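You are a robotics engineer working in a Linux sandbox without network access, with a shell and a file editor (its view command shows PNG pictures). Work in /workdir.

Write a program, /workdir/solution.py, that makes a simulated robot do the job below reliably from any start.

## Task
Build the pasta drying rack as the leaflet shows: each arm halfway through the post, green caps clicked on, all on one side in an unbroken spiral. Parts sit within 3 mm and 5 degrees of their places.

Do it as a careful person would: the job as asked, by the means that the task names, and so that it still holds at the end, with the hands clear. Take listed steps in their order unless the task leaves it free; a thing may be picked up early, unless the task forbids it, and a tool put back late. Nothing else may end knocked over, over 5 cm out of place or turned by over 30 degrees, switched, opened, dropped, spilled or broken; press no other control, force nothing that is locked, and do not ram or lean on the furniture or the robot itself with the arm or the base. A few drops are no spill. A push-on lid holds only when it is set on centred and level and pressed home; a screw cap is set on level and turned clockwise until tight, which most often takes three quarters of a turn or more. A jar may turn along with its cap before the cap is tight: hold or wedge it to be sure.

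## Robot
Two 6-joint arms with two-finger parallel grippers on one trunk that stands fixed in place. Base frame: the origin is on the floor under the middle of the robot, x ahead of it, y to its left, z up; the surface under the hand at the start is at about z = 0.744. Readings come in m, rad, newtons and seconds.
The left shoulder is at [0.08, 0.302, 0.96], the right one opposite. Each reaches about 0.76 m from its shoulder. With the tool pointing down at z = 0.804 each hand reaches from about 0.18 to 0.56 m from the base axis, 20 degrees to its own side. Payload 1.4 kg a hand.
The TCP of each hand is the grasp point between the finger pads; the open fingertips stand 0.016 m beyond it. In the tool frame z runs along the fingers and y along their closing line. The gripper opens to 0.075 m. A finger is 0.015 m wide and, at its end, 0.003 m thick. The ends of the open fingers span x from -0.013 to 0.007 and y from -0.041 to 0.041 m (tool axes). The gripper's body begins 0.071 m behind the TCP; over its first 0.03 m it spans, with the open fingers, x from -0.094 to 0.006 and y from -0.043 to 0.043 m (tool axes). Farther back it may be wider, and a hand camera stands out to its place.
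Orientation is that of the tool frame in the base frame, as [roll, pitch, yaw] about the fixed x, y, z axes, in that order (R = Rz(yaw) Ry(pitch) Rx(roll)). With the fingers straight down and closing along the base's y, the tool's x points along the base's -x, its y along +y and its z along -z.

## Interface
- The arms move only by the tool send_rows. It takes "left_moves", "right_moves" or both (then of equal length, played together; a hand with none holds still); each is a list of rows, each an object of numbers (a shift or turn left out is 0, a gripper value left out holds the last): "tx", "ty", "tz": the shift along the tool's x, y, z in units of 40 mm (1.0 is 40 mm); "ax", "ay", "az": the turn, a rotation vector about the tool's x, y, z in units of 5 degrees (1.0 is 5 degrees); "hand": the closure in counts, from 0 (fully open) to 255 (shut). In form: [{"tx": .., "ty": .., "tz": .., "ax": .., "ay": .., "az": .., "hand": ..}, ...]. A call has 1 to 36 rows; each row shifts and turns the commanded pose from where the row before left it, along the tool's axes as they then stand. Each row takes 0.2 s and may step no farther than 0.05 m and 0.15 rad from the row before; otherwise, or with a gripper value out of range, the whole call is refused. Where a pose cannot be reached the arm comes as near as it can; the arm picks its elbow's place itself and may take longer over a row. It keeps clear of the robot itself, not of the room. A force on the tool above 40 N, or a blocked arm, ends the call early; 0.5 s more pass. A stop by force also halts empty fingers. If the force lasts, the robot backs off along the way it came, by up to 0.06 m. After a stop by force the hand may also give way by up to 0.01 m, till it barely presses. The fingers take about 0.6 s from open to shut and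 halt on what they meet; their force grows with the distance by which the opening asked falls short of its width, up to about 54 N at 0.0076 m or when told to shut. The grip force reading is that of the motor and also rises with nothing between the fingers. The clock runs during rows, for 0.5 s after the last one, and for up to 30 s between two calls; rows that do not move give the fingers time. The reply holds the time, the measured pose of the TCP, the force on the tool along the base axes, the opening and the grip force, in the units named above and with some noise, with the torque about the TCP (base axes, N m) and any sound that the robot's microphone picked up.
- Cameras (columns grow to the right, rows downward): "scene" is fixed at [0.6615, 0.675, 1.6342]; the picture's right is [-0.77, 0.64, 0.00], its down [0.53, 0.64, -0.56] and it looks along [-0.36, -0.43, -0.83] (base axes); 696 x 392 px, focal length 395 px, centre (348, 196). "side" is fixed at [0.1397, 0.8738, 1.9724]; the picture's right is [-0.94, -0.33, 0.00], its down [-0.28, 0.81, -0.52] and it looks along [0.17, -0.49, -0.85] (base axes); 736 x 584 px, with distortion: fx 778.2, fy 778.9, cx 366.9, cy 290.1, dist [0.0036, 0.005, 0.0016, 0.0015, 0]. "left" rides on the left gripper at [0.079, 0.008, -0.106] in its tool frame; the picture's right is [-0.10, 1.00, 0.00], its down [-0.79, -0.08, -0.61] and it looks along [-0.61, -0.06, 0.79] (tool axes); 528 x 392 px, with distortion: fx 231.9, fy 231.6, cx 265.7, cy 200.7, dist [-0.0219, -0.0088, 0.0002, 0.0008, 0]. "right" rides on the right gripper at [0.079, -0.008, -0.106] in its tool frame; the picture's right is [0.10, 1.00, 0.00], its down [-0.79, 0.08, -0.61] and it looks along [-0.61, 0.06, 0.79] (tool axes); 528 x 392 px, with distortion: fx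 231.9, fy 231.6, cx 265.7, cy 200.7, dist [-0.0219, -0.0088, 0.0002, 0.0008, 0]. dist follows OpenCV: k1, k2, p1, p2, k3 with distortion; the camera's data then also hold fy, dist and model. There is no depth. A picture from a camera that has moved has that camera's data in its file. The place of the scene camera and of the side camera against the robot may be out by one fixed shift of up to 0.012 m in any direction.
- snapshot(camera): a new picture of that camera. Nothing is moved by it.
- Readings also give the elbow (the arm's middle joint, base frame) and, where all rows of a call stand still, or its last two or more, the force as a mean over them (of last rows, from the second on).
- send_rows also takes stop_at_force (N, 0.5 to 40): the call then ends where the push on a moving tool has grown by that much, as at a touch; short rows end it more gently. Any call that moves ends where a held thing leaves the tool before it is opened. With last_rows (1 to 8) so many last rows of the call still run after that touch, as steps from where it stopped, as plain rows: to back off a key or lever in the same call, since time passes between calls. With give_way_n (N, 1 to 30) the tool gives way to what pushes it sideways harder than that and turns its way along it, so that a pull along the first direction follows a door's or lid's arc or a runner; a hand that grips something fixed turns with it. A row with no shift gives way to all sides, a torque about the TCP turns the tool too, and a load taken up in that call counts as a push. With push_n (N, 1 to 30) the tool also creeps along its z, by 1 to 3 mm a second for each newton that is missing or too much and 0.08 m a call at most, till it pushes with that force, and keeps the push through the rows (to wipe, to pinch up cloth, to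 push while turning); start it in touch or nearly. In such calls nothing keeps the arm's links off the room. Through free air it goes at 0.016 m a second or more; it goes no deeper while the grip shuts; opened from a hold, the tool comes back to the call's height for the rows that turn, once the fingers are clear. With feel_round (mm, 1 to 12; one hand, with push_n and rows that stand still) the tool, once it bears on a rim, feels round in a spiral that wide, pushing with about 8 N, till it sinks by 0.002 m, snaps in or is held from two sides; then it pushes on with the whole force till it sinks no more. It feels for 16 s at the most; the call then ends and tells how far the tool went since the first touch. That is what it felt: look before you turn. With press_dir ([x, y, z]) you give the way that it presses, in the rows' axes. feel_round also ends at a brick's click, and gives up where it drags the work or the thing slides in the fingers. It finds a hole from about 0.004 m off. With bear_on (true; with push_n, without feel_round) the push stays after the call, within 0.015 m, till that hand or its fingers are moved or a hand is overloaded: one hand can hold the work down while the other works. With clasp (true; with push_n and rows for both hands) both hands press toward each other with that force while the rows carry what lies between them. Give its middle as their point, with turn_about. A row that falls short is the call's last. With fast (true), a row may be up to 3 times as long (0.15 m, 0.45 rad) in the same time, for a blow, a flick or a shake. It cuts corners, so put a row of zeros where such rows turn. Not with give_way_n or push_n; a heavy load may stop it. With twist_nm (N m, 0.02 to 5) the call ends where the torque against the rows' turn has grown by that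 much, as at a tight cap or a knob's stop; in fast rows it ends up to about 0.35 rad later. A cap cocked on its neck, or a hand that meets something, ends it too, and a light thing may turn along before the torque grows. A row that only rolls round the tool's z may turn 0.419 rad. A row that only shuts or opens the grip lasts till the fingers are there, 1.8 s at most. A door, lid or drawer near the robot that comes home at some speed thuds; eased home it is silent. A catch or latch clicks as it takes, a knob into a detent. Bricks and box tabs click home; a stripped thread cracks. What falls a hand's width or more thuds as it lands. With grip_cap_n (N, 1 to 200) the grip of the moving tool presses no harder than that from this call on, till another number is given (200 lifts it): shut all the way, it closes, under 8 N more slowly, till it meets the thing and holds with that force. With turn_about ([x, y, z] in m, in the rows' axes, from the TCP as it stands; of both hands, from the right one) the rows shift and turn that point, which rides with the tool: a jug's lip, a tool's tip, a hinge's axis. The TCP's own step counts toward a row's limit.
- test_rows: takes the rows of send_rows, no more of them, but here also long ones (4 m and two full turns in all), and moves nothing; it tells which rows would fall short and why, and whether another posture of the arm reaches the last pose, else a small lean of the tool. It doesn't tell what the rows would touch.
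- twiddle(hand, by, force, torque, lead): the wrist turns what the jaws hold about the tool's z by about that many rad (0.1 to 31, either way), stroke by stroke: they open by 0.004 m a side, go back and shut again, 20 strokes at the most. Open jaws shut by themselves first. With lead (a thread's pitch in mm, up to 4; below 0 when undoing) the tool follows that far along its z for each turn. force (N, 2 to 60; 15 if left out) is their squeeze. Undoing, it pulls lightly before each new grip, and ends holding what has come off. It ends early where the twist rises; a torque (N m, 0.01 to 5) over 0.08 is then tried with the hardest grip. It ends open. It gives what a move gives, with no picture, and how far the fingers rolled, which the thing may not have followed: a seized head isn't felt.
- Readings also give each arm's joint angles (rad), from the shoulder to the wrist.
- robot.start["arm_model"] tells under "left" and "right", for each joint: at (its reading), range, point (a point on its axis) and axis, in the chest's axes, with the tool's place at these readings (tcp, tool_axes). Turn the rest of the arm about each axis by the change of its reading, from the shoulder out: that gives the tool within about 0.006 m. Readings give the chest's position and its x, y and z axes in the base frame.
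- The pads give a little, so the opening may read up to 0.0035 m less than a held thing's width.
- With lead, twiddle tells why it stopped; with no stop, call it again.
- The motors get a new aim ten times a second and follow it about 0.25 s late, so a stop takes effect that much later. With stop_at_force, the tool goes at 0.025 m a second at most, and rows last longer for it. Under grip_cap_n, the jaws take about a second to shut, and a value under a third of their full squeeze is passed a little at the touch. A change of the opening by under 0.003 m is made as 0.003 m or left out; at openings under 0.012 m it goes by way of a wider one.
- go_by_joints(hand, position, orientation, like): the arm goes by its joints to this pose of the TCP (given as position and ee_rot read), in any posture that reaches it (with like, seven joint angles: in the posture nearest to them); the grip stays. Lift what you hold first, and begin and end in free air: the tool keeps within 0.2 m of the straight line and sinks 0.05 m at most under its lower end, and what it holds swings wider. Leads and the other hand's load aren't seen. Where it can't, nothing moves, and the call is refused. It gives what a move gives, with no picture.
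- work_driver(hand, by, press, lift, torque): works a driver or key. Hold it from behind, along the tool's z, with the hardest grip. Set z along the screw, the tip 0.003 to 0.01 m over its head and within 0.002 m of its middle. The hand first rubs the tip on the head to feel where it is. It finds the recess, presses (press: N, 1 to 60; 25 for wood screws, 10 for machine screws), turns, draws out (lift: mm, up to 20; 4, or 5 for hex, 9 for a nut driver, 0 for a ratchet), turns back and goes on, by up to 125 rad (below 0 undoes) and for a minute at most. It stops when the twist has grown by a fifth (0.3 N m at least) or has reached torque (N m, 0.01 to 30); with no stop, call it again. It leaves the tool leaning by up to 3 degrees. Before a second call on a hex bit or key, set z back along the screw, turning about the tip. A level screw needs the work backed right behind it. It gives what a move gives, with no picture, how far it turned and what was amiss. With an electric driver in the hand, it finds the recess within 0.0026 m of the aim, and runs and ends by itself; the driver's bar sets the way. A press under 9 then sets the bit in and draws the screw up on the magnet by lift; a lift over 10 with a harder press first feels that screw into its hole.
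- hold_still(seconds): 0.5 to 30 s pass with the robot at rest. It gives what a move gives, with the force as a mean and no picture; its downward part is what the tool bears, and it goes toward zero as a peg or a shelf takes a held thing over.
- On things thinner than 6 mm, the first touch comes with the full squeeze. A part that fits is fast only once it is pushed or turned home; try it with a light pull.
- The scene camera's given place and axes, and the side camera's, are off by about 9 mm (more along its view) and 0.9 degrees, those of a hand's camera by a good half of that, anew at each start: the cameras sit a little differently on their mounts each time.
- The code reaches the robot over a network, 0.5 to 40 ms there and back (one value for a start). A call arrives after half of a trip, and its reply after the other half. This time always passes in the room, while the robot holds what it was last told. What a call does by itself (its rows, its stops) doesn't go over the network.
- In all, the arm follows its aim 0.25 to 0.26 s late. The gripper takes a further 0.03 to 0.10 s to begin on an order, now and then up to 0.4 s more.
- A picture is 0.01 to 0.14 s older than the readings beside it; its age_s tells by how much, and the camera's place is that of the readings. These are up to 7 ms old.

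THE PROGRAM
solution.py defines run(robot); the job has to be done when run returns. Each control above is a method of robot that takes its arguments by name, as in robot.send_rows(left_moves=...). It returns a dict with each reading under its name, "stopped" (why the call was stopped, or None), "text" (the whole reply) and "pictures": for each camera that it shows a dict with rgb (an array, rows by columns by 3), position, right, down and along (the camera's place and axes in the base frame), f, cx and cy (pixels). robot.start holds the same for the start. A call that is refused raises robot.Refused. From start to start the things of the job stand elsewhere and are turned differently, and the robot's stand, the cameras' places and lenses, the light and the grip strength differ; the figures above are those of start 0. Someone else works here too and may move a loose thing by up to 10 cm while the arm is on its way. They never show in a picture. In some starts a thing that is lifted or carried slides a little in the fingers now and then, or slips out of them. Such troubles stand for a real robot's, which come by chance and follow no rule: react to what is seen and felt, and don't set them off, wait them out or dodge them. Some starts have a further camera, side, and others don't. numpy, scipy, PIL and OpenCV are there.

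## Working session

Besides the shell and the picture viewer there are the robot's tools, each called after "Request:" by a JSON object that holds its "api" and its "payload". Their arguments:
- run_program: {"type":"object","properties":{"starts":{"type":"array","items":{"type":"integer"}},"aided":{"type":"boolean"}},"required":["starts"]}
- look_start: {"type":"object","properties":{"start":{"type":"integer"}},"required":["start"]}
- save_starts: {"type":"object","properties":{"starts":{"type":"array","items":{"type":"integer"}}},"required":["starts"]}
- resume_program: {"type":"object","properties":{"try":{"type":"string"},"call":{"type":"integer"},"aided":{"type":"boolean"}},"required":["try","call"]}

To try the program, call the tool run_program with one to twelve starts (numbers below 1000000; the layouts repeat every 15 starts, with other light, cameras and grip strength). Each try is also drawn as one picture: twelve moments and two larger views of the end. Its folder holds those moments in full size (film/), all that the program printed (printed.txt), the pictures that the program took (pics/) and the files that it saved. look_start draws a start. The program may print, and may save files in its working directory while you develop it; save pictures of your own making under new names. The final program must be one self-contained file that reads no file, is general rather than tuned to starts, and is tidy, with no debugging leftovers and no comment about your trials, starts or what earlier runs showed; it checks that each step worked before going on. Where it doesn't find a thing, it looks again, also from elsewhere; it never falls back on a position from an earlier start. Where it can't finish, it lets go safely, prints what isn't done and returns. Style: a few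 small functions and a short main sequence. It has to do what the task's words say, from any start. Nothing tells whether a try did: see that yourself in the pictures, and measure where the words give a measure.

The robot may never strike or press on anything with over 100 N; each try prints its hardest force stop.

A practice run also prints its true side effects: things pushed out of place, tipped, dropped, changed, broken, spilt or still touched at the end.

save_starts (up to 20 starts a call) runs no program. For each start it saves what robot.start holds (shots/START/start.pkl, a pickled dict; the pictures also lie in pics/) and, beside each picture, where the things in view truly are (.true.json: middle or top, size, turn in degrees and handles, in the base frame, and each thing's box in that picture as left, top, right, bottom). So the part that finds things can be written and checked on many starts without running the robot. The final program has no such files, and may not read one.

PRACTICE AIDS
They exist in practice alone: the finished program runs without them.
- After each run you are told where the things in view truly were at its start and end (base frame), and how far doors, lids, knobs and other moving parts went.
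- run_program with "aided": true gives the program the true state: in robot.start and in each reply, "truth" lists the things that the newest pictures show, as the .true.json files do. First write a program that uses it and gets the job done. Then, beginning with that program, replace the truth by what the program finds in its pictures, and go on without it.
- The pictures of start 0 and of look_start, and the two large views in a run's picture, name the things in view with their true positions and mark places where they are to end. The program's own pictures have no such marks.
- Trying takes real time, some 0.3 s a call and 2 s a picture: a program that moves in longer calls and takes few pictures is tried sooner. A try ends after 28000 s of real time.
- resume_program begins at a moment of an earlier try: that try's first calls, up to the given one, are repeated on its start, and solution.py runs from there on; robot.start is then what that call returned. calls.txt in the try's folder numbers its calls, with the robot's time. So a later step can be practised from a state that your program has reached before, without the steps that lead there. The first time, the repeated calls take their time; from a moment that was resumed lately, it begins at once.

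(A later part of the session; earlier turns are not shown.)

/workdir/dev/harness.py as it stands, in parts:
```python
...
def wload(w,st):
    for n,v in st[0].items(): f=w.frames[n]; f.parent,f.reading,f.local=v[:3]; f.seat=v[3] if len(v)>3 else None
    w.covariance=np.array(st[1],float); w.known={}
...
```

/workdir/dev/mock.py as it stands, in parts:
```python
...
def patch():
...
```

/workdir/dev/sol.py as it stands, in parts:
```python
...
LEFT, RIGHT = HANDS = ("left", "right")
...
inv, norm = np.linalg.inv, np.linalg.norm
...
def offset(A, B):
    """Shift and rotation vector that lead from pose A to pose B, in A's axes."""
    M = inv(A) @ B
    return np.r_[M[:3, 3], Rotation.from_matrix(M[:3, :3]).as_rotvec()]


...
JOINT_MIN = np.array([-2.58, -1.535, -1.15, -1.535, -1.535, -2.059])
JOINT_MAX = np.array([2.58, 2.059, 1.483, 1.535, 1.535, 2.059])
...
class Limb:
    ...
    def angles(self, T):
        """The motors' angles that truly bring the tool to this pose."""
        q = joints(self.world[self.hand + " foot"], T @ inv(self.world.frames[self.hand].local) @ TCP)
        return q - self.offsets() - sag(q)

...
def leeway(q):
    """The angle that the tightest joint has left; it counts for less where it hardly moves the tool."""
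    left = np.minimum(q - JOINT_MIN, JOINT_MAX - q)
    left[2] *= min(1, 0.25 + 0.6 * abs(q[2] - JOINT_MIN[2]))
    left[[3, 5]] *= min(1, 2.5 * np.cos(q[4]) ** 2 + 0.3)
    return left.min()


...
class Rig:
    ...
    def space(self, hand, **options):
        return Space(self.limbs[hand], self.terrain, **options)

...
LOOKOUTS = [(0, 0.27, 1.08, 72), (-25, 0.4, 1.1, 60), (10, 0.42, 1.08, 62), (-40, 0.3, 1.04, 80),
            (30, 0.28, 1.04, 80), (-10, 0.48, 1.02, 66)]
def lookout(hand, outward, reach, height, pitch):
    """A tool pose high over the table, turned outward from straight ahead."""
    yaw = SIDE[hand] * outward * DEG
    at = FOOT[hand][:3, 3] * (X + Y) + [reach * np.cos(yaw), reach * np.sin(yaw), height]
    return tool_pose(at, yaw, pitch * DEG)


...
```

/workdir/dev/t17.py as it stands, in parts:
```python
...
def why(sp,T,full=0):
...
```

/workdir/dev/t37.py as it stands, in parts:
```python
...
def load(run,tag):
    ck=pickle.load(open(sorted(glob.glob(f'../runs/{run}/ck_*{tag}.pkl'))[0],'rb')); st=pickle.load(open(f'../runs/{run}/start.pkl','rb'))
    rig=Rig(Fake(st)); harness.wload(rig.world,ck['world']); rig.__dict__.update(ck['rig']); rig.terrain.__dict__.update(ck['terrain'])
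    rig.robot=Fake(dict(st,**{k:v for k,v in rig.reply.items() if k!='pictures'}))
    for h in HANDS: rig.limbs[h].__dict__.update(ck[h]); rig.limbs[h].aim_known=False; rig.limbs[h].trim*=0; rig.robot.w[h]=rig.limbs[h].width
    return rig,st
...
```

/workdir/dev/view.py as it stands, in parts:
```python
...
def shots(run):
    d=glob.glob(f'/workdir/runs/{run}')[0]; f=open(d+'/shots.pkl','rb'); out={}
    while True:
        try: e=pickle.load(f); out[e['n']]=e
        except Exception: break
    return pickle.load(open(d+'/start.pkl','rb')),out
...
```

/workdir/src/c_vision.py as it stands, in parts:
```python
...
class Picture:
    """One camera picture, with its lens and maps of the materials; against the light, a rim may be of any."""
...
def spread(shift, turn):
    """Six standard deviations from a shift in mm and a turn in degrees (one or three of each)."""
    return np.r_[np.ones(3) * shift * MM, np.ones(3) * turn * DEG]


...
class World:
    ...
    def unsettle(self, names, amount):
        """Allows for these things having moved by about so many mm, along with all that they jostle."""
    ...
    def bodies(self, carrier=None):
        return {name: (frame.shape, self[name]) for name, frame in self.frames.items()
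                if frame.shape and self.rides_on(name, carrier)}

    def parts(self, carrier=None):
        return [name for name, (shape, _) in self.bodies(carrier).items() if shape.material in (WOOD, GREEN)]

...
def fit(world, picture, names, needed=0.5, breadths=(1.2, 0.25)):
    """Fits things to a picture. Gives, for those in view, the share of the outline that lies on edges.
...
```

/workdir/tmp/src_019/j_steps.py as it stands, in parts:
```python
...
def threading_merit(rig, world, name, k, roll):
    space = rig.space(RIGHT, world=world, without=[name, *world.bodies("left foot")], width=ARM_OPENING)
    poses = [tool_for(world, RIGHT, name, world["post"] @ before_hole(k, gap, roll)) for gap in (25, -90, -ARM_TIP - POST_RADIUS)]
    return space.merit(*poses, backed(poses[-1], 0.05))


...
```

```bash
cd /workdir/dev && cat t37.py t50.py | head -90; python3 view.py "027_start103" "[778,781]" 2 1.5 fit >/dev/null; grep -n -A12 "see#781" ../runs/027_start103/out.txt | cut -c1-200
```

```text
from t27 import *
import glob
def load(run,tag):
    ck=pickle.load(open(sorted(glob.glob(f'../runs/{run}/ck_*{tag}.pkl'))[0],'rb')); st=pickle.load(open(f'../runs/{run}/start.pkl','rb'))
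    rig=Rig(Fake(st)); harness.wload(rig.world,ck['world']); rig.__dict__.update(ck['rig']); rig.terrain.__dict__.update(ck['terrain'])
    rig.robot=Fake(dict(st,**{k:v for k,v in rig.reply.items() if k!='pictures'}))
    for h in HANDS: rig.limbs[h].__dict__.update(ck[h]); rig.limbs[h].aim_known=False; rig.limbs[h].trim*=0; rig.robot.w[h]=rig.limbs[h].width
    return rig,st
if __name__=='__main__':
    ims=[]; seen=set()
    for d in sorted(glob.glob('../runs/'+sys.argv[1]))[::-1]:
        run=d.split('/')[-1]; s=int(run.split('start')[1])
        if s in seen or not glob.glob(d+'/ck_*step1.pkl'): continue
        seen.add(s); rig,st=load(run,'step1'); rig.terrain.add(rig.world,Picture('scene',st['pictures']['scene'],rig.casts['scene'])); rig.spot=None
        im=plan_view(rig)[::3,::3].copy(); im[...,2]=np.maximum(np.clip(rig.terrain.height*940,0,255)[::-1,::-1],(im[...,1]>200)*255); cv2.putText(im,str(s),(5,190),0,.6,(0,255,255)); ims.append(im)
    while len(ims)%4: ims.append(ims[0]*0)
    cv2.imwrite('../tmp/a.png',np.vstack([np.hstack(ims[i:i+4]) for i in range(0,len(ims),4)]))
"""why no way at a checkpoint: helper"""
from t27 import *
import t37
def reasons(f):
    rec=[]; m0=Space.merit
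    def merit(sp,*P): rec.append((sp,P)); return m0(sp,*P)
    Space.merit=merit
    try: r=f()
    except Setback as e: r=e
    Space.merit=m0; c=collections.defaultdict(list)
    for sp,P in rec[::max(1,len(rec)//600)]:
        ys=[why(sp,T,1) for T in P]; y=next((y for y in ys if y[0]=='J'),None) or min(ys,key=lambda y:y[1]); c[y[0],y[2]].append(y[1])
    print('->',r if r is None or isinstance(r,Exception) else 'ok',len(rec),{k:(len(v),max(v)) for k,v in c.items()})
if __name__=='__main__':
    patch(); sol.LOG=print; rig,st=t37.load('026_start46011','step5'); w=rig.world; print(w['cap 4'][:3,3],w['base'][:3,3])
    reasons(lambda:moving_grasp(rig,LEFT,'cap 4'))
    w.put('cap 4','table',pose([.765,.251,0])@STANDING)
    reasons(lambda:moving_grasp(rig,LEFT,'cap 4'))
    plan_view(rig)
1151:   see#781 left  a5:68 | a5[3,3,0]
1152-SETBACK NoWay('the left arm has no room where it is to go') ['mount_arm', 'regrip_arm', 'hand_over', 'take_hold', 'travel', 'route']
1153-    #782 t1185 send l n1 [ 282.8   40.3 1160.1] F [1.5, 1.1, 0.2] w 0.0436
1154-    #783 t1186 send r n1 [ 324.1  -22.4 1085.7] F [3.0, -0.1, 0.5] w 0.0107
1155-    #784 t1193 send l n26 [ 275.7  373.6 1058.9] F [1.1, -1.0, -1.2] w 0.0436
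1156-SETBACK NoWay('the right arm has no room where it is to go') ['recover', 'look_again', 'survey', 'park', 'travel', 'route']
1157-    #785 t1194 send l n1 [ 274.8  372.8 1059.5] F [-1.6, -0.3, -1.5] w 0.0436
1158-    #786 t1194 send r n1 [ 323.3  -22.6 1085. ] F [1.7, -0.7, 0.6] w 0.0107
1159-  best put down arm 5 (7, 0)
1160-SETBACK NoWay('the right arm has no room where it is to go') ['recover', 'look_again', 'survey', 'park', 'travel', 'route']
1161-    #787 t1195 send l n1 [ 274.3  372.5 1059.6] F [1.2, 0.1, 0.9] w 0.0436
1162-    #788 t1196 send r n1 [ 322.2  -22.6 1084.8] F [-1.5, 0.0, -1.7] w 0.0107
1163-  best put down arm 5 (7, 0)
```

View /workdir/tmp/a.png

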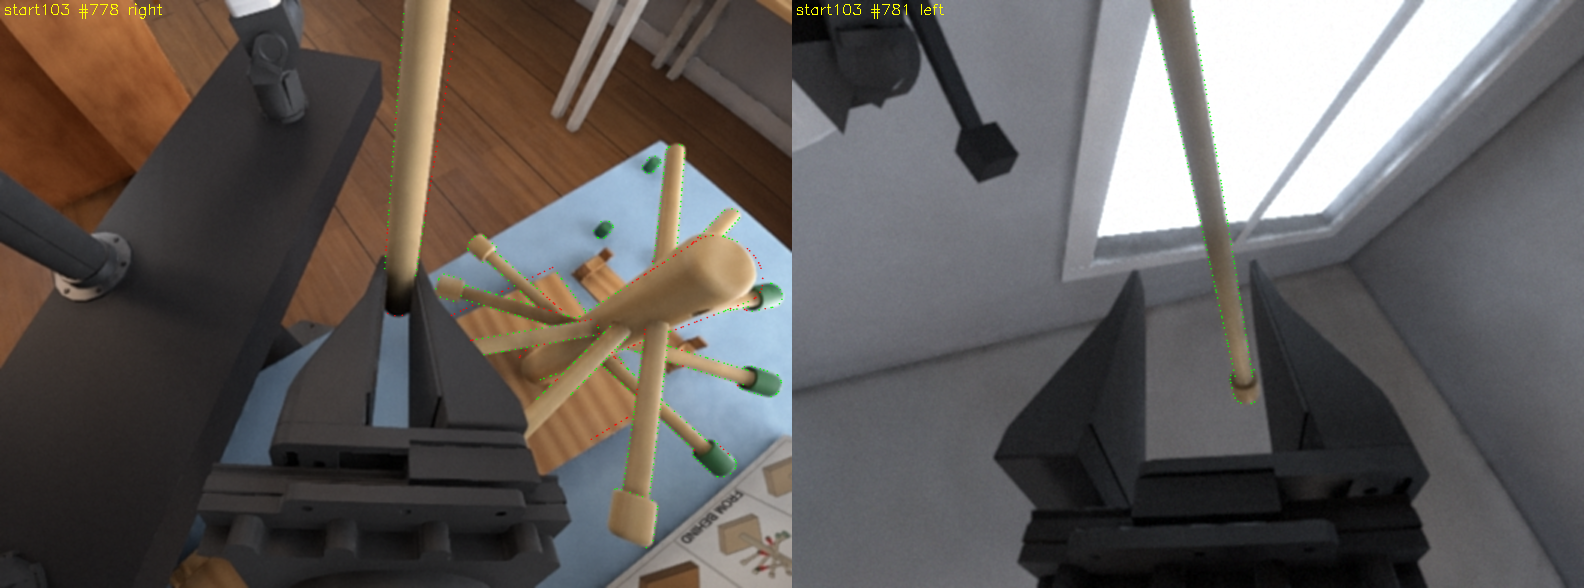

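```bash
cd /workdir/dev && grep -n "def why" -A22 t27.py mock.py | cut -c1-220 | head -40; cat ../src/d_armmodel.py
```

```text
# ---------------------------------------------------------------- the robot's true shape

JOINT_DOUBT = np.array([0.3, 0.8, 0.3, 2.2, 2.2, 2.2])
SAG = np.array([0, 0.9, 0.55, 3.0, 6.7, 0]) * DEG
STICTION = np.array([0.12, 0.3, 0.28, 0.2, 0.2, 0.18]) * DEG
STIFFNESS = np.array([80, 80, 80, 10, 10, 10])
BACKLASH = 0.12 * DEG
TOUCHING = np.zeros(3), np.zeros(3)


def tool_reading(reply, hand):
    return pose(reply[hand + "_position"], Rotation.from_euler("xyz", reply[hand + "_ee_rot"]).as_rotvec())


def torques(poses, point, force):
    """The joint torques from a force (base axes) at a point (tool axes), given the poses of links and tool."""
    links = np.array(poses[:6])
    moments = np.cross(apply(poses[6], point) - links[:, :3, 3], force)
    return np.einsum("ni,nij,nj->n", moments, links[:, :3, :3], JOINT_AXIS)


def sag(q):
    """How far each joint bends under the hand's weight."""
    return SAG * torques(link_poses(pose(), q), [-0.044, 0, -0.09], -Z)


class Limb:
    """One robot arm in the world: its motors' angles, bent by sag, backlash and the estimated errors."""

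    def __init__(self, world, hand, reading, camera_pose):
        self.world, self.hand, self.aim, self.aim_known = world, hand, reading, False
        self.q, self.slack, self.width = joints(FOOT[hand], reading), 0.0, 0.075
        self.wanted, self.lead, self.trim = self.q, np.zeros(6), np.zeros(6)
        self.push, self.refuge, self.shut, self.sighted = TOUCHING, None, False, False
        self.mount = inv(reading) @ camera_pose
        self.links = [f"{hand} link {i}" for i in range(6)]
        world.put(hand + " foot", None, FOOT[hand], spread((8, 8, 5), (0.4, 1.4, 0.3)))
        for i, parent in enumerate([hand + " foot"] + self.links[:-1]):
            world.put(self.links[i], parent, pose(), spread(0, JOINT_AXIS[i] * JOINT_DOUBT[i]), LINKS[i])
        world.put(hand, self.links[-1], TCP, shape=PALM)
        world.put(hand + " camera", hand, self.mount, spread((4, 4, 8), 0.4), CAMERA)
        for side, shape in FINGERS.items():
            world.put(f"{hand} finger {side}", hand, pose(), shape=shape)
        self.follow(reading)
        world.constrain(hand, None, reading, spread(6, 5), reading)

    def follow(self, reading):
        """Takes in a new reading of the tool's pose; the farther the arm went, the less its fine error holds."""
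        q = joints(FOOT[self.hand], reading)
        self.slack = np.clip(self.slack - 0.5 * (q[0] - self.q[0]), -BACKLASH, BACKLASH)
        for name, at, axis, angle in zip(self.links, JOINT_AT, JOINT_AXIS, q + sag(q) + self.slack * np.eye(6)[0]):
            self.world.read(name, pose(at, axis * angle))
        open_fingers(self.world, self.hand, self.width)
        moved = min(np.abs(q - self.q).max() / (8 * DEG), 1)
        if moved == 1:
            self.world.put(self.hand, self.links[-1], TCP)
        self.world.loosen(self.hand, spread(0.3, 0.08) * np.sqrt(moved))
        self.world.loosen(self.hand, spread(0, 0.06 * Z) * moved**0.25, about=FOOT[self.hand])
        self.q = q

    def sight(self, picture):
        """Takes in the pose that comes with a picture; the first good view of the fingers places the camera."""
        self.follow(picture.given_pose @ inv(self.mount))
        if not self.sighted and self.width > 0.07:
            shares = fit(self.world, picture, [f"{self.hand} finger {side}" for side in FINGERS], needed=0.75)
            self.sighted = min(shares.values(), default=0) >= 0.75

    def offsets(self):
        return np.array([cv2.Rodrigues(self.world.frames[name].local[:3, :3])[0][:, 0] @ axis
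                         for name, axis in zip(self.links, JOINT_AXIS)])

    def angles(self, T):
        """The motors' angles that truly bring the tool to this pose."""
        q = joints(self.world[self.hand + " foot"], T @ inv(self.world.frames[self.hand].local) @ TCP)
        return q - self.offsets() - sag(q)

    def poses(self, q):
        """The true poses of links and tool at these angles of the motors."""
        return link_poses(self.world[self.hand + " foot"], q + self.offsets() + sag(q))

    def nearest(self, T):
        """Angles within the joints' range that bring the tool to a pose, or nearly."""
        q = self.angles(T)
        if leeway(q) > 0:
            return q
        best = least_squares(lambda q: offset(T, self.poses(q)[-1]) / spread(12, 6),
                             np.clip(q, JOINT_MIN + 0.01, JOINT_MAX - 0.01), bounds=(JOINT_MIN, JOINT_MAX), max_nfev=30)
        if norm(best.fun) > 1:
            raise Setback(f"the {self.hand} arm cannot reach that far")
        return best.x

    def strain(self, q, point, force):
        """How far the soft joints must aim beyond q to bear the load and exert a force at a point (tool axes)."""
        poses, to_tool = self.poses(q), inv(self.world[self.hand])
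        loads = [(apply(to_tool @ T, shape.centre), shape.weight * Z)
                 for shape, T in self.world.bodies(self.hand).values() if shape.weight]
        return sum(torques(poses, *load) for load in [*loads, (point, poses[-1][:3, :3] @ force)]) / STIFFNESS

    def aims(self, path, push=None):
        """Where the motors must aim to pass these angles in spite of friction, load and drift.

        A push is a point and a force, which then ride with the tool."""
        to_tool, aims = inv(self.world[self.hand]), []
        point, force = push or TOUCHING
        point, force = apply(to_tool, point) if force.any() else self.push[0], to_tool[:3, :3] @ force
        ramp = int(norm(force - self.push[1]) / 3) + 1
        for i in range(max(len(path), ramp)):
            before, self.wanted = self.wanted if i else self.q, path[min(i, len(path) - 1)]
            self.lead = np.clip(self.lead + self.wanted - before, -STICTION, STICTION)
            pushed = force + (self.push[1] - force) * max(0, 1 - (i + 1) / ramp)
            aims.append(self.wanted + self.lead + self.trim + self.strain(self.wanted, point, pushed))
        self.push = point, force
        return np.clip(aims, JOINT_MIN - 0.02, JOINT_MAX + 0.02)

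    def line(self, poses):
        """Joint angles along straight lines from where the tool is through these poses."""
        poses = [self.world[self.hand], *poses]
        path = np.array([self.nearest(between(A, B, share))
                         for A, B in zip(poses, poses[1:]) for share in np.linspace(0, 1, 12)])
        return path + self.q - path[0]

    def lag(self):
        """Roughly how far the hand is from where it was last sent."""
        miss = offset(self.poses(self.q)[-1], self.poses(self.wanted)[-1]) * np.repeat([1, 0.2], 3)
        return min(norm(miss), span(self.q, self.wanted))

    def learn_drift(self):
        self.trim = np.clip(self.trim + 0.5 * np.clip(self.wanted - self.q, -0.6 * DEG, 0.6 * DEG), -DEG, DEG)


def open_fingers(world, hand, width):
    for side in FINGERS:
        world.read(f"{hand} finger {side}", pose(side * width / 2 * Y))
```

```bash
cd /workdir/dev && grep -ln "def why" *.py; cat > t55.py <<'E'
from t27 import *
import t37,view
patch()
rig,st=t37.load('027_start103','step13'); _,S=view.shots('027_start103'); w=rig.world
sol.TRACE=lambda *a:None
harness.wload(w,S[781]['world']); w.known={}
calls=[]
f=open('../runs/027_start103/calls.pkl','rb')
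try:
    while True: calls.append(pickle.load(f))
except Exception: pass
p=Picture('left',S[781]['pic'],rig.casts['left'])
for h in HANDS: rig.limbs[h].q=rig.limbs[h].angles(w[h]); print(h,np.round(rig.limbs[h].q,2),leeway(rig.limbs[h].q))
rig.limbs[RIGHT].width=.0107
g=inv(w['arm 5'])@w[LEFT]; print('left why now',why(rig.space(LEFT),w[LEFT],1))
w.unsettle(['arm 5'],2); fit(w,p,w.parts()); print(offset(w[LEFT],w['arm 5']@g)/spread(1,1)); print('left why after',why(rig.space(LEFT),w['arm 5']@g,1), np.round(rig.limbs[LEFT].angles(w['arm 5']@g),2))
print(JOINT_MIN,JOINT_MAX)
sp=rig.space(RIGHT,without=list(w.bodies('left foot')))
for pl in [(20,.23,1.06,76),(20,.3,1.1,76),(20,.3,1.1,60),(20,.33,1.1,50),(20,.36,1.1,60)]+LOOKOUTS: print(pl,why(sp,lookout(RIGHT,*pl),1))
place=rig.taken_from.get('arm 5'); print(place)
E
python3 t55.py 2>&1 | cut -c1-200
```

```text
t17.py
left [-1.31 -0.32  1.   -1.35  1.08  0.15] 0.1560207538737983
right [0.35 0.18 0.14 1.1  1.07 1.81] 0.2215616463106686
left why now ('t', 25, ('f1', 'ARM', 15))
[ 4.064 10.386 -5.697 -1.291 -3.166 -6.29 ]
left why after ('J', 0, 3) [-1.31 -0.23  1.06 -1.63  1.1   0.16]
[-2.58  -1.535 -1.15  -1.535 -1.535 -2.059] [2.58  2.059 1.483 1.535 1.535 2.059]
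(20, 0.23, 1.06, 76) ('s', -47, '')
(20, 0.3, 1.1, 76) ('J', 0, 3)
(20, 0.3, 1.1, 60) ('s', 5, '')
(20, 0.33, 1.1, 50) ('r', 35, ('ARM', 'TRUNK', 0))
(20, 0.36, 1.1, 60) ('t', 40, ('PALM', 'BASE', 0))
(0, 0.27, 1.08, 72) ('s', -47, '')
(-25, 0.4, 1.1, 60) ('t', 40, ('PALM', 'BASE', 0))
(10, 0.42, 1.08, 62) ('t', 40, ('PALM', 'BASE', 0))
(-40, 0.3, 1.04, 80) ('s', -32, '')
(30, 0.28, 1.04, 80) ('s', -47, '')
(-10, 0.48, 1.02, 66) ('t', 40, ('PALM', 'BASE', 0))
None
```

```bash
cd /workdir && cat src/e_find.py; grep -n "TRUNK" -A3 src/b_shapes.py | head -12
```

```text
# ---------------------------------------------------------------- finding things on the table

CELL = 0.005
GRID = np.dstack(np.meshgrid(np.arange(0, 1, CELL), np.arange(-0.8, 0.85, CELL), indexing="ij"))
NOWHERE = pose([-50, 0, 0])


def distance_to(mask):
    return cv2.distanceTransform(np.uint8(~mask), cv2.DIST_L2, 5) * CELL


def grown(mask, metres):
    return distance_to(mask) <= metres


def cells(points):
    index = np.rint((points[..., :2] - GRID[0, 0]) / CELL).astype(int)
    return tuple(np.clip(index, 0, np.array(GRID.shape[:2]) - 1).T)


def footprint(bodies, corner=GRID[0, 0], size=GRID.shape[:2]):
    """The cells that these bodies cover, seen from above."""
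    mask = np.zeros(size, np.uint8)
    for shape, T in bodies:
        for solid in shape.solids:
            points = (apply(T, solid.corners)[:, :2] - corner)[:, ::-1] / CELL
            cv2.fillConvexPoly(mask, cv2.convexHull(np.int32(np.rint(points * 8))), 1, shift=3)
    return mask > 0


def hull(mask):
    image = np.uint8(mask)
    return cv2.fillConvexPoly(image, cv2.convexHull(cv2.findNonZero(image)), 1) > 0 if mask.any() else mask


def from_above(world, picture, image, height):
    """A map of a picture laid onto the cells at some height over the table, and the cells that show no known thing."""
    points = np.dstack([GRID, np.full(GRID.shape[:2], world["table"][2, 3] + height)]).reshape(-1, 3)
    eye, pixels = world[picture.camera][:3, 3], picture.project(apply(inv(world[picture.camera]), points))
    seen = picture.holds(pixels) & (unit(eye - points)[:, 2] > 0.5)
    seen[seen] = ~world.hidden(eye, points[seen]) & ~world.hidden(eye, 2 * points[seen] - eye, (POST, ARM, CAP))
    seen = seen.reshape(GRID.shape[:2])
    return (sample(image, pixels.reshape(GRID.shape)).T * seen.T).T, seen


def peaks(scores, turns):
    """The two best places, from a map of scores for each turn."""
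    turn, score, spots = np.argmax(scores, axis=0), np.max(scores, axis=0), []
    while score.max() > 0 and len(spots) < 2:
        cell = np.unravel_index(score.argmax(), score.shape)
        spots.append(pose([*GRID[cell], 0], turns[turn[cell]] * Z))
        score[norm(GRID - GRID[cell], axis=2) < 0.04] = 0
    return spots


def mean_under(values, mask):
    return cv2.filter2D(values, -1, mask / mask.sum(), borderType=cv2.BORDER_CONSTANT)


def likely_spots(materials, seen, bodies, turns):
    """The places where the footprint of these bodies shows in its material, with bare table round it."""
    materials = materials * grown(hull(~grown(materials[..., BLUE] < 0.7, 0.011)), 0.03)[..., None]
    half = int(max(norm(apply(T, shape.points)[:, :2], axis=1).max() for shape, T in bodies) / CELL) + 9
    scores = []
    for turn in turns:
        inner = footprint([(shape, pose(turn=turn * Z) @ T) for shape, T in bodies], -half * CELL, (2 * half + 1,) * 2)
        filled = mean_under(materials[..., bodies[-1][0].material] + np.float32(0.3) * ~seen, inner)
        bare = mean_under(materials[..., BLUE] + np.float32(0.4) * ~seen, grown(inner, 0.036) & ~grown(inner, 0.016))
        scores.append((filled + 0.6 * bare) * (filled > 0.6) * (bare > 0.3))
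    return peaks(scores, turns)


# A guess at where a thing is consists of a spot on the table, the thing's stance there and the doubt about the spot.
HALF_TURN, LYING = np.arange(0, 180, 4) * DEG, pose(turn=np.pi / 2 * Y)
STANDING, ON_ITS_SIDE = pose(CAP_HALF * MM * Z), pose(CAP_RADIUS * MM * Z) @ LYING


def all_round(stance, count):
    return [pose(turn=2 * np.pi * i / count * Z) @ stance for i in range(count)]


def lying(shape, height, roll):
    return all_round(pose(height * MM * Z) @ LYING @ pose(-shape.centre, roll * DEG * Z), 2)


def spot_under(T, point):
    """The spot on the table under a point of a lying rod that has this pose."""
    return pose(apply(T, point) * (X + Y), heading(T[:3, 2]) * Z)


def level_guesses(stances, world, picture, name):
    """Guesses at a large thing that rests level in one of these stances, with bare table round it."""
    bodies = [(shape, stances[0] @ inv(world[name]) @ T) for shape, T in world.bodies(name).values()]
    low = [(shape, T) for shape, T in bodies if apply(T, shape.centre)[2] < 0.06]
    view = from_above(world, picture, picture.material, np.mean([apply(T, shape.centre)[2] for shape, T in low]))
    return itertools.product(likely_spots(*view, low, HALF_TURN), stances, [spread((12, 12, 0), 4 * Z)])


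def cap_guesses(stances, world, picture, name):
    """Guesses at a cap in one of these stances, on the table or on the base."""
    floor = BASE_THICK * MM * footprint([(BASE, world["base"])])
    materials, seen = from_above(world, picture, picture.material, floor + CAP_HALF * MM)
    materials[..., BLUE] += materials[..., WOOD] * grown(footprint(world.bodies("table").values()), 0.02)
    spots = likely_spots(materials, seen, [(world.frames[name].shape, STANDING)], [0])
    return [(raised(spot, floor[cells(spot[:3, 3])]), stance, spread((12, 12, 0), 20 * Z * (stance is not STANDING)))
            for spot in spots for stance in stances]


def rod_guesses(terrain, former_poses, world, picture, name):
    """Guesses at a rod that may lie across other things: where it was, and streaks paler than the wood beside them."""
    shape, paleness = world.frames[name].shape, picture.light[..., 1] * picture.material[..., WOOD]
    radius, rolls = (POST_RADIUS, (0, 90)) if name == "post" else (ARM_RADIUS, (0,))
    index, doubt = (GRID - GRID[0, 0])[..., ::-1] / CELL, spread((20, 6, 7), (0, 3, 3))
    if name in former_poses:
        former = inv(world["table"]) @ former_poses[name]
        yield spot_under(former, shape.centre), inv(spot_under(former, shape.centre)) @ former, doubt / 2
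    for height in radius + np.array([2, 20, 38]):
        view, scores = from_above(world, picture, paleness, height * MM)[0], []
        for turn in HALF_TURN:
            across = np.array([np.cos(turn), -np.sin(turn)]) * (radius + 5) * MM / CELL
            streak = 1 - (np.maximum(sample(view, index + across), sample(view, index - across)) + 0.02) / (view + 0.02)
            line = footprint([(ARM, pose(turn=turn * Z) @ LYING)], -30 * CELL, (61, 61))
            scores.append(mean_under(streak.clip(0, 0.3), line) * (terrain.bare & (terrain.inland > 0.025)) - 0.04)
        stances = [stance for roll in rolls for stance in lying(shape, height, roll)]
        yield from itertools.product(peaks(scores, HALF_TURN), stances, [doubt])


def find(world, picture, name, guesses, needed, former=None):
    """Tries the guesses at a thing in a picture; the farther from any former pose, the better it has to show."""
    cleared, parts, best = world.copy(), world.parts(name), None
    cleared.put(name, "table", NOWHERE)
    taken = footprint(body for other, body in cleared.bodies("table").items()
                      if body[0] is world.frames[name].shape and not world.rides_on(other, "post"))
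    for spot, stance, doubt in guesses(cleared, picture, name):
        trial = cleared.copy()
        share = try_guess(trial, picture, name, spot, stance, doubt)
        share -= 0 if former is None else 0.3 * norm(spot[:2, 3] - former[:2, 3])
        LOG('   find', name, spot[:2, 3], round(share, 2))  # DEV
        if share > needed and taken[footprint(trial.bodies(name).values())].mean() < 0.4:
            best, needed = (trial, spot, doubt), share
    if best is None:
        return False
    (trial, spot, doubt), settled = best, world.copy()
    settled.put(name, "table", trial.frames[name].local)
    settled.loosen(name, doubt * [8, 8, 1, 1, 1, 8], about=settled["table"] @ spot)
    as_seen = settled[picture.camera] @ inv(trial[picture.camera]) @ trial[name]
    settled.constrain(name, picture.camera, as_seen, spread(8, 4), as_seen)
    if max(fit(settled, picture, parts, breadths=(0.5, 0.2)).values(), default=0) <= 0.6:
        return False
    world.become(settled)
    return True


def try_guess(world, picture, name, spot, stance, doubt):
    """Puts a thing where a guess has it and fits it to a picture; tells how well it shows."""
    world.put(name, "table", spot @ stance)
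    world.loosen(name, doubt, about=world["table"] @ spot)
    return shown(world, picture, world.parts(name), fit(world, picture, world.parts(name)))


def shown(world, picture, parts, shares):
    """How well some parts fit a picture, going by their shares, by how much of them is in view and by their marks."""
    return np.mean([shares.get(part, 0) * min(1, 1.25 * in_view(world, picture, part))
                    + 0.1 * marks_shown(world, picture, part) for part in parts])


def marks_shown(world, picture, name):
    """How clearly a part shows that it lies this way round, from -1 to 1."""
    if name in CAPS:
        return cap_end_shown(world, picture, name)
    if name == "post":
        return np.clip(1.5 * max(holes_shown(world, picture, roll) for roll in range(0, 180, 10)), -1, 1)
    return (thick_end(world, picture, name, -129) - thick_end(world, picture, name, 121)) / 2 if name in ARMS else 0


def cap_end_shown(world, picture, cap):
    """How clearly the end of a cap that faces the camera is dark, if it is the mouth, or even, if it is not."""
    to_camera = inv(world[picture.camera]) @ world[cap]
    facing, ring = -unit(to_camera[:3, 3]) @ to_camera[:3, 2], np.array([T[:3, 0] for T in all_round(pose(), 12)])
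    end = np.sign(facing) * CAP_HALF * Z
    pixels = [picture.project(apply(to_camera, (end + radius * ring) * MM)) for radius in (2.5, 8)]
    middle, rim = np.median(sample(picture.light, np.array(pixels))[..., 1], axis=1)
    return facing * np.clip((middle / (rim + 1e-3) - 0.78) / 0.2, -1, 1)


def thick_end(world, picture, arm, along):
    """How clearly an arm shows a head so far along it, from -1 to 1."""
    camera, centres = world[picture.camera], apply(world[arm], np.outer([along, 0.83 * along], MM * Z))
    sight = unit(camera[:3, 3] - centres[0])
    points = centres[:, None] + np.outer(np.arange(-14, 15) * MM, unit(np.cross(world[arm][:3, 2], sight)))
    pixels = picture.project(apply(inv(camera), points.reshape(-1, 3)))
    if not picture.holds(pixels).all() or world.hidden(camera[:3, 3], centres + 0.02 * sight).any():
        return 0
    end, shaft = sample(picture.material, pixels.reshape(2, -1, 2))[..., WOOD].sum(1)
    return np.clip((end - shaft) / 3.5 - 1, -1, 1) * (5 < shaft < 20)


def in_view(world, picture, name):
    """The share of a thing's outline that lies in the picture and is not covered by other things."""
    camera, others = world[picture.camera], world.copy()
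    others.put(name, None, NOWHERE)
    points = apply(world[name], world.frames[name].shape.outline(apply(inv(world[name]), camera[:3, 3]))[::4, 0])
    return np.mean(picture.holds(picture.project(apply(inv(camera), points))) & ~others.hidden(camera[:3, 3], points))


class Terrain:
    """Where the table is bare, and how high unknown things may stand where it is not."""

    def __init__(self):
        self.bare = np.zeros(GRID.shape[:2], bool)
        self.inland = self.height = np.zeros(GRID.shape[:2])

    def add(self, world, picture):
        blue = from_above(world, picture, picture.material, 0)[0][..., BLUE] > 0.5
        self.bare |= grown(~grown(~blue, 0.006), 0.006)
        self.bare |= grown(footprint(world.bodies("table").values()), 0.015)
        _, patches, stats, _ = cv2.connectedComponentsWithStats(np.uint8(self.bare))
        table = hull(patches == 1 + stats[1:, cv2.CC_STAT_AREA].argmax())
        self.inland = distance_to(~table)
        unknown = grown(distance_to(self.bare | ~np.maximum.accumulate(table, axis=0)) > 0.011, 0.009)
        height = leaning_back(unknown, table)
        self.height = np.maximum(*(cv2.dilate(height - less, cv2.getStructuringElement(cv2.MORPH_ELLIPSE, (size, size)))
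                                   for less, size in ((0, 7), (0.035, 13))))


def leaning_back(unknown, table):
    """The heights of things on these cells, if they lean away from the table's near edge as the leaflet does."""
    distance = norm(GRID, axis=2)
    inward = unit(GRID[table & (distance < distance[table].min() + 0.03)].mean(0))
    ahead = [unknown[cells(GRID - way * inward)].T for way in np.arange(0, 0.145, CELL)]
    return 1.9 * CELL * np.logical_and.accumulate(ahead).sum(0)
118:TRUNK = Shape([box((-150, 160), (-430, 430), (700, 855), 20), box((-150, 115), (-380, 380), (855, 890), 20),
119-               rod(35, 890, 1600, sides=8, spacing=20)])
120-FINGER_SECTIONS = (16, -6, 5, 2.9), (3, -18, 6, 4.4), (-12, -28, 6.5, 6.8), (-50, -52, 7, 22), (-71, -94, 7, 27)
121-FINGERS = {side: finger(side, FINGER_SECTIONS) for side in (-1, 1)}
```

```bash
cd /workdir && cat src/j_post.py; cat dev/all.sh; cat dev/harness.py | head -120
```

```text
# ---------------------------------------------------------------- the post

POST_PINCH = np.array([-0.004, 0, -0.001])
TENON_TIP = pose(-TENON_LENGTH * MM * Z, np.pi * X)
PLAY_IN_SOCKET = spread((0.4, 0.4, 0.5), (0.8, 0.8, 2))
RACK_RADIUS = np.sqrt(2) * BASE_HALF * MM
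HANDY_SPOT, HANDY_HEADING = np.array([0.48, 0.01]), 78 * DEG


def hole(k):
    """The pose that arm k is to have in the post's frame."""
    return pose(HOLE_HEIGHTS[k] * MM * Z, HOLE_TURNS[k] * Z) @ LYING


def hole_heading(post, k):
    return heading((post @ hole(k))[:3, 2])


def over_socket(quarter, gap=-TENON_LENGTH):
    return pose((TENON_LENGTH + gap) * MM * Z, quarter * np.pi / 2 * Z)


def stand_post(world, quarter):
    """Takes in that the post stands in the base; of its two like sides, the one to the left is to have the caps."""
    quarter += 2 * (not -35 * DEG < hole_heading(world["base"] @ over_socket(quarter), 0) < 145 * DEG)
    world.put("post", "base", over_socket(quarter), PLAY_IN_SOCKET)
    world.seat("post", "base", over_socket(quarter), PLAY_IN_SOCKET)


def find_post_in_socket(world, picture):
    """A post that left the hand may have dropped into its socket."""
    trial = world.copy()
    stand_post(trial, 0)
    if shown(trial, picture, ["post"], fit(trial, picture, ["base", "post"])) > 0.8:
        world.become(trial)


def holes_shown(world, picture, roll):
    """How clearly the post's holes show where it would have them if it were rolled by so many degrees."""
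    post, camera = world["post"] @ pose(turn=roll * DEG * Z), world[picture.camera]
    mouths = np.array([post @ hole(k) @ pose(turn=end * X) @ pose((POST_RADIUS + 0.5) * MM * Z)
                       for k in range(6) for end in (0, np.pi)])
    points, eye = mouths[:, :3, 3], camera[:3, 3]
    pixels = np.array([picture.project(apply(inv(camera), points + step * post[:3, 2])) for step in (0, -0.012, 0.012)])
    facing = np.sum(unit(eye - points) * mouths[:, :3, 2], axis=1) > 0.5
    seen = facing & picture.holds(pixels[0]) & ~world.hidden(eye, points)
    middle, *beside = sample(picture.light, pixels)
    contrast = (norm(beside - middle, axis=2) / norm(beside, axis=2)).min(0)
    return np.sum(np.minimum(contrast, 0.5)[seen] - 0.2)


def roll_post_to_its_holes(world, picture):
    """The outline hardly tells how the post is rolled; the dark mouths of its holes do."""
    seated = "post" in world.on("base")
    scores = {roll: holes_shown(world, picture, roll) - 0.15 * (roll % 90 > 0)
              for roll in range(0, 180, 90 if seated else 5)}
    roll = max(scores, key=scores.get)
    LOG('   holes', roll, round(scores[roll], 2), round(scores[0], 2), round(scores[90], 2))  # DEV
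    if scores[roll] > max(scores[0], 0) + 0.3:
        if seated:
            stand_post(world, round(heading(world.frames["post"].local[:3, 0]) / (np.pi / 2)) + 1)
        else:
            world.relabel("post", pose(turn=roll * DEG * Z))
            world.loosen("post", spread(0, 5 * Z))


def seating_poses(world, grasp, quarter):
    over, home = (world["base"] @ over_socket(quarter, gap) @ grasp for gap in (25, -TENON_LENGTH))
    return over, home, backed(home)


def handy_quarters(rig):
    """The ways round in which the post can stand in its socket and leave room for threading the first arm."""
    merits = [np.clip(first_arm_merit(rig, quarter), 0, 0.02) for quarter in (0, 1)]
    LOG('  quarters', np.array(merits) / MM)  # DEV
    return [quarter for quarter in range(4) if merits[quarter % 2] == max(merits)]


def seating_merit(rig, quarters, hand, grasp):
    room = later_space(rig, hand, holding(rig.world, hand, "post", grasp), POST_OPENING)
    return max(room.merit(*seating_poses(rig.world, grasp, quarter)) for quarter in quarters)


def take_post(rig, quarters):
    """Takes the post, if it can be done with a grasp that can also seat it."""
    world, spaces = rig.world, {hand: rig.space(hand, width=POST_OPENING) for hand in HANDS}

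    def merit_now(option):
        return picking_merit(spaces[option[0]], world["post"] @ option[1])

    def merit(option):
        return merit_now(option) > 0 and min(merit_now(option), seating_merit(rig, quarters, *option) - 0.004)

    options = [((abs(along - 140) + abs(pitch - 95) + 50 * (hand == RIGHT)) * 1e-4,
                (hand, rod_grasp(along, pitch, from_the_top(world["post"]), POST_PINCH)))
               for hand in HANDS for along in (100, 115, 130, 145, 160) for pitch in range(45, 121, 5)]
    world.loosen("post", spread(0, 3 * Z))
    try:
        hand, grasp = best_of(options, merit, "take the post", 0.012)
    except NoWay:
        hand, grasp = best_of(options, merit_now, "take the post", 0.012)
    pick(rig, hand, "post", grasp)


def seat_post(rig, hand, quarters):
    world, room, watcher = rig.world, later_space(rig, hand, rig.world, POST_OPENING), OTHER[hand]
    grasp = inv(world["post"]) @ world[hand]
    headings = {quarter: hole_heading(world["base"] @ over_socket(quarter), 0) for quarter in quarters}
    options = [(0.005 * abs(wrap(headings[quarter] - HANDY_HEADING, np.pi)), quarter) for quarter in quarters]
    quarter = best_of(options, lambda option: room.merit(*seating_poses(world, grasp, option)), "seat the post", 0.025)

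    def tool(gap):
        return tool_for(world, hand, "post", world["base"] @ over_socket(quarter, gap))

    bring(rig, hand, raised(world["base"] @ over_socket(quarter, 0), 0.025))
    eyes, way = [], rig.space(hand).swept(*seating_poses(world, inv(world["post"]) @ world[hand], quarter))
    for gap in (10, 6):
        eyes = [rig.look_from(watcher, "post", [TENON_TIP[:3, 3]], pitches=(22, 35, 50), earlier=eyes, reserved=way)]
        rig.check(watcher, ["base", "post"], 0.3)
        rig.glide(hand, tool(gap))
    feel_in(rig, hand, watcher, "base", over_socket(quarter, 0) @ TENON_TIP, TENON_TIP, depth=3, force=2.5)
    for force in (10, 18, 25):
        for share in (0, 1, 0):
            rig.glide(hand, tool(-TENON_LENGTH), speed=0.04, push=(apply(world[hand], POST_PINCH), -share * force * Z))
        rig.check(watcher, ["base", "post"])
        LOG('post miss', offset(world["base"] @ over_socket(quarter), world["post"]) / spread(1, 1))  # DEV
        if offset(world["base"], world["post"])[2] < 0.0035:
            stand_post(world, quarter)
            return let_go(rig, hand)
    raise Setback("the post did not go home")


def mount_post(rig):
    """Seats the post; a hand that cannot do so with the grasp that it has passes it to the other."""
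    world, quarters = rig.world, handy_quarters(rig)
    if "post" in world.on("table"):
        take_post(rig, quarters)
    for _ in range(3):
        hand = world.frames["post"].parent
        if hand in HANDS:
            grasp = inv(world["post"]) @ world[hand]
            if seating_merit(rig, quarters, hand, grasp) > 0.004:
                seat_post(rig, hand, quarters)
            else:
                hand_over(rig, hand, rod_grasp(*((125, 92) if grasp[2, 3] > 0.18 else (240, 115)), 0, POST_PINCH),
                          later_merit=functools.partial(seating_merit, rig, quarters, OTHER[hand]))
    if "post" not in world.on("base"):
        raise Setback("the post is not in the base")
    for hand in HANDS:
        rig.check(hand, ["base", "post"], if_in_view=True)
    park(rig, RIGHT)


def work_spot(rig):
    """The nearest place between the arms where the rack has room to turn."""
    world = rig.world
    others = [body for name, body in world.bodies("table").items() if name not in CAPS + ["post"] + world.parts("base")]
    room = distance_to(footprint(others) | (rig.terrain.height > 0.025)) - RACK_RADIUS
    cost = np.maximum(norm(GRID - HANDY_SPOT, axis=2), 0.04) + 0.3 * norm(GRID - world["base"][:2, 3], axis=2)
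    cost += 8 * np.maximum(0.012 - room, 0) + 8 * np.maximum(0.115 - rig.terrain.inland, 0)
    LOG('spot', GRID.reshape(-1, 2)[cost.argmin()] / MM, round(room.flat[cost.argmin()] / MM), round(rig.terrain.inland.flat[cost.argmin()] / MM))  # DEV
    return GRID.reshape(-1, 2)[cost.argmin()]


def racks_ground(rig):
    """The cells that the base slides over, and those that the finished rack screens from the left arm."""
    way = hull(footprint([(BASE, pose([*share * (rig.spot - rig.world["base"][:2, 3]), 0]) @ rig.world["base"])
                          for share in (0, 1)]))
    rays, rack = GRID - FOOT[LEFT][:2, 3], rig.spot - FOOT[LEFT][:2, 3]
    nearest = unit(rays) * np.clip(unit(rays) @ rack, 0, norm(rays, axis=2))[..., None]
    return grown(way, 0.025) | (norm(nearest - rack, axis=2) < 0.19)


def hold_post(rig, *shifts):
    """Grips the standing post low down, in a way that allows for these shifts."""
    world, space = rig.world, rig.space(LEFT, width=POST_OPENING)
    free = rig.space(LEFT, width=POST_OPENING, without=world.parts("base"))

    def merit(grasp):
        T = world["post"] @ grasp
        later = [free.merit(pose(shift) @ T, pose(shift) @ backed(T)) for shift in shifts]
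        return min([space.merit(T, backed(T, 0.025), backed(T)), *later])

    facing = heading(apply(inv(world["post"]), FOOT[LEFT][:3, 3])) / DEG + 180
    grasps = [(along * 1e-4 + abs(aside) * 4e-5, rod_grasp(along, 90 + pitch, facing + aside, POST_PINCH))
              for along, pitch in ((45, 35), (60, 28), (80, 20), (100, 12)) for aside in range(-60, 61, 15)]
    take_hold(rig, LEFT, "post", best_of(grasps, merit, "hold the post", 0.014))


def slide_rack(rig):
    """Slides the rack by its post to where both hands can work on it."""
    world = rig.world
    if norm(rig.spot - world["base"][:2, 3]) < 0.012:
        return
    hold_post(rig, np.r_[rig.spot - world["base"][:2, 3], 0])
    for _ in range(4):
        way, pinch = np.r_[rig.spot - world["base"][:2, 3], 0], apply(world[LEFT], POST_PINCH)
        LOG('slide', way / MM)  # DEV
        if norm(way) < 0.008:
            break
        try:
            rig.glide(LEFT, pose(way) @ world[LEFT], speed=0.06, push=(pinch, 8 * unit(way)))
            rig.glide(LEFT, world[LEFT], push=TOUCHING)
        finally:
            move_rack(world, apply(world[LEFT], POST_PINCH) - pinch, 0)
        rig.check(LEFT, ["post", "base"], 5)
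    let_go(rig, LEFT)
    rig.check(LEFT, ["post", "base"], 2)


def move_rack(world, shift, turn):
    """Takes in that the rack has slid and turned on the table."""
    frame = world.frames["base"]
    frame.local, world.known = pose(shift * (X + Y)) @ frame.local @ pose(turn=turn * Z), {}
    return world
#!/bin/bash
cd /workdir/dev; export OPENBLAS_NUM_THREADS=1
timeout 570 python3 mock.py "${1:-[0,30,1,31,2,32,3,18,4,19,5,35,80,6,21]}" > ../tmp/o1 2>&1 &
timeout 570 python3 mock.py "${2:-[81,7,8,9,10,25,40,11,12,13,28,118,14,29]}" > ../tmp/o2 2>&1; wait; cat ../tmp/o1 ../tmp/o2 | cut -c1-260
"""dev logging for real runs: out.txt, shots.pkl (pictures+world before fit), ck_*.pkl checkpoints; cfg.py chooses steps/resume"""
import pickle,sys,os,time,traceback,numpy as np,cv2,copy,runpy
def install(G):
    G=G['run'].__globals__; globals().update({k:v for k,v in G.items() if k[:2]!='__'})
    G['run']=lambda robot:run_dev(G,robot)
def short(n): return ''.join(w[0] if not w[-1].isdigit() else w for w in n.split())
def wstate(w): return {n:(f.parent,f.reading,f.local,f.seat) for n,f in w.frames.items()},w.covariance.copy()
def wload(w,st):
    for n,v in st[0].items(): f=w.frames[n]; f.parent,f.reading,f.local=v[:3]; f.seat=v[3] if len(v)>3 else None
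    w.covariance=np.array(st[1],float); w.known={}
class Spy:
    def __init__(s,robot): s.r=robot; s.start=robot.start; s.n=0; s.truth=robot.start.get('truth'); s.Refused=robot.Refused; s.t=0
    def __getattr__(s,name):
        def call(**kw):
            r=getattr(s.r,name)(**kw); s.n+=1; s.truth=r.get('truth') or s.truth; s.t=r.get('time_s',s.t)
            if name!='snapshot' and hasattr(s,'rig'): pickle.dump(dict(n=s.n,name=name,kw=kw,r={k:v for k,v in r.items() if k!='pictures'},aim={h:l.aim for h,l in s.rig.limbs.items()}),s.calls); s.calls.flush()
            if name=='snapshot': s.pic=r['pictures'][kw['camera']]; return r
            h=kw.get('hand') or ('left' if 'left_moves' in kw else 'right'); rows=kw.get(h+'_moves',[])
            ex=[l for l in r['text'].split('\n') if l and not l.startswith(('left_','right_','time_s','chest','left joints','right joints'))]
            print(f"    #{s.n} t{s.t:.0f} {name[:4]} {h[0]} n{len(rows)}",*[k for k in kw if k[-5:]!='moves' and name=='send_rows'],np.array(r[h+'_position'])*1e3,'F',r[h+'_ft_force'],'w',r[h+'_grip_width'],*(['!!',ex] if ex else []),*(['STOP',r['stopped']] if r['stopped'] else []))
            return r
        return call
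def errors(w,th,names):
    out=[]
    for n in names:
        T=[t for t in th or [] if t['name'].endswith(n.split()[0])]
        if not T: continue
        c=apply(w[n],w.frames[n].shape.centre); t=min(T,key=lambda t:norm(c-t['centre']))
        if norm(c-t['centre'])<.04 or n in('base','post'): out.append(f"{short(n)}{np.round((c-t['centre'])/MM).astype(int).tolist()}".replace(' ','')+(f"y{t['yaw']:.0f}t{t['tilt']:.0f}" if n in('base','post') else ''))
    return ' '.join(out)
def run_dev(G,robot):
    np.set_printoptions(precision=1,suppress=True,linewidth=200)
    cfg=runpy.run_path('/workdir/dev/cfg.py'); out=sys.stdout; sys.stdout=open('out.txt','w',buffering=1)
    spy=Spy(robot); S=int(os.getcwd().split('start')[-1].split('_')[0]); first=0; cur=[0]; t0=time.time()
    if cfg.get('RESUME'):
        d=os.path.dirname(cfg['RESUME']); st=pickle.load(open(cfg['RESUME'],'rb')); spy.start=pickle.load(open(d+'/start.pkl','rb'))
    pickle.dump(dict(spy.start),open('start.pkl','wb'))
    rig=spy.rig=Rig(spy); spy.calls=open('calls.pkl','wb'); shots=open('shots.pkl','wb'); G['LOG']=print
    if cfg.get('RESUME'):
        wload(rig.world,st['world']); rig.__dict__.update(st['rig']); rig.terrain.__dict__.update(st['terrain']); first=st['step']; spy.n=st['n']
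        for h in HANDS: rig.limbs[h].__dict__.update(st[h])
    def checkpoint(rig,tag):
        st=dict(world=wstate(rig.world),rig={k:v for k,v in rig.__dict__.items() if k not in('robot','world','terrain','limbs')},terrain=rig.terrain.__dict__,step=cur[0],n=spy.n)
        for h in HANDS: st[h]={k:v for k,v in rig.limbs[h].__dict__.items() if k!='world'}
        st['rig']['reply']=dict(rig.reply); pickle.dump(st,open(f'ck_{spy.n}_{tag}.pkl','wb'))
    G['CHECKPOINT']=checkpoint; pic0=Rig.picture; fit0=G['fit']; depth=[0]
    def picture(self,camera):
        p=pic0(self,camera); a,b=wstate(self.world); pickle.dump(dict(n=spy.n,cam=camera,pic=spy.pic,world=(a,b.astype(np.float32)),truth=spy.truth),shots); shots.flush(); return p
    def fit(w,p,names,*a,**k):
        depth[0]+=1
        try: sh=fit0(w,p,names,*a,**k)
        finally: depth[0]-=1
        if w is rig.world and not depth[0]:
            key=[n for n in sh if w.frames[n].parent in HANDS or n in('base','post')]; sh0=sh; sh={n:v for n,v in sh.items() if n in key or v<.5 or w.rides_on(n,'base')}
            print(f'   see#{spy.n}',p.camera[:5],' '.join(f'{short(n)}:{v*100:.0f}' for n,v in sh.items()),'|',errors(w,spy.truth,key)); sh=sh0
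        return sh
    Rig.picture=picture; G['fit']=fit
    try:
        if 'setup' in cfg: cfg['setup'](G,rig,spy,S)
        if 'experiment' in cfg: cfg['experiment'](G,rig,spy,S); return
        for i,(step,*args) in list(enumerate(STEPS))[first:cfg.get('LAST')]:
            cur[0]=i; print(f'STEP {i} {step.__name__} {args} call {spy.n} t {spy.t:.0f} real {time.time()-t0:.0f}'); checkpoint(rig,f'step{i}')
            persist(rig,step,*args)
        cur[0]+=1; checkpoint(rig,'end'); print('END',file=out)
    except Exception as e:
        traceback.print_exc(file=sys.stdout); print('FAILED step',cur[0],repr(e)[:150],file=out)
```

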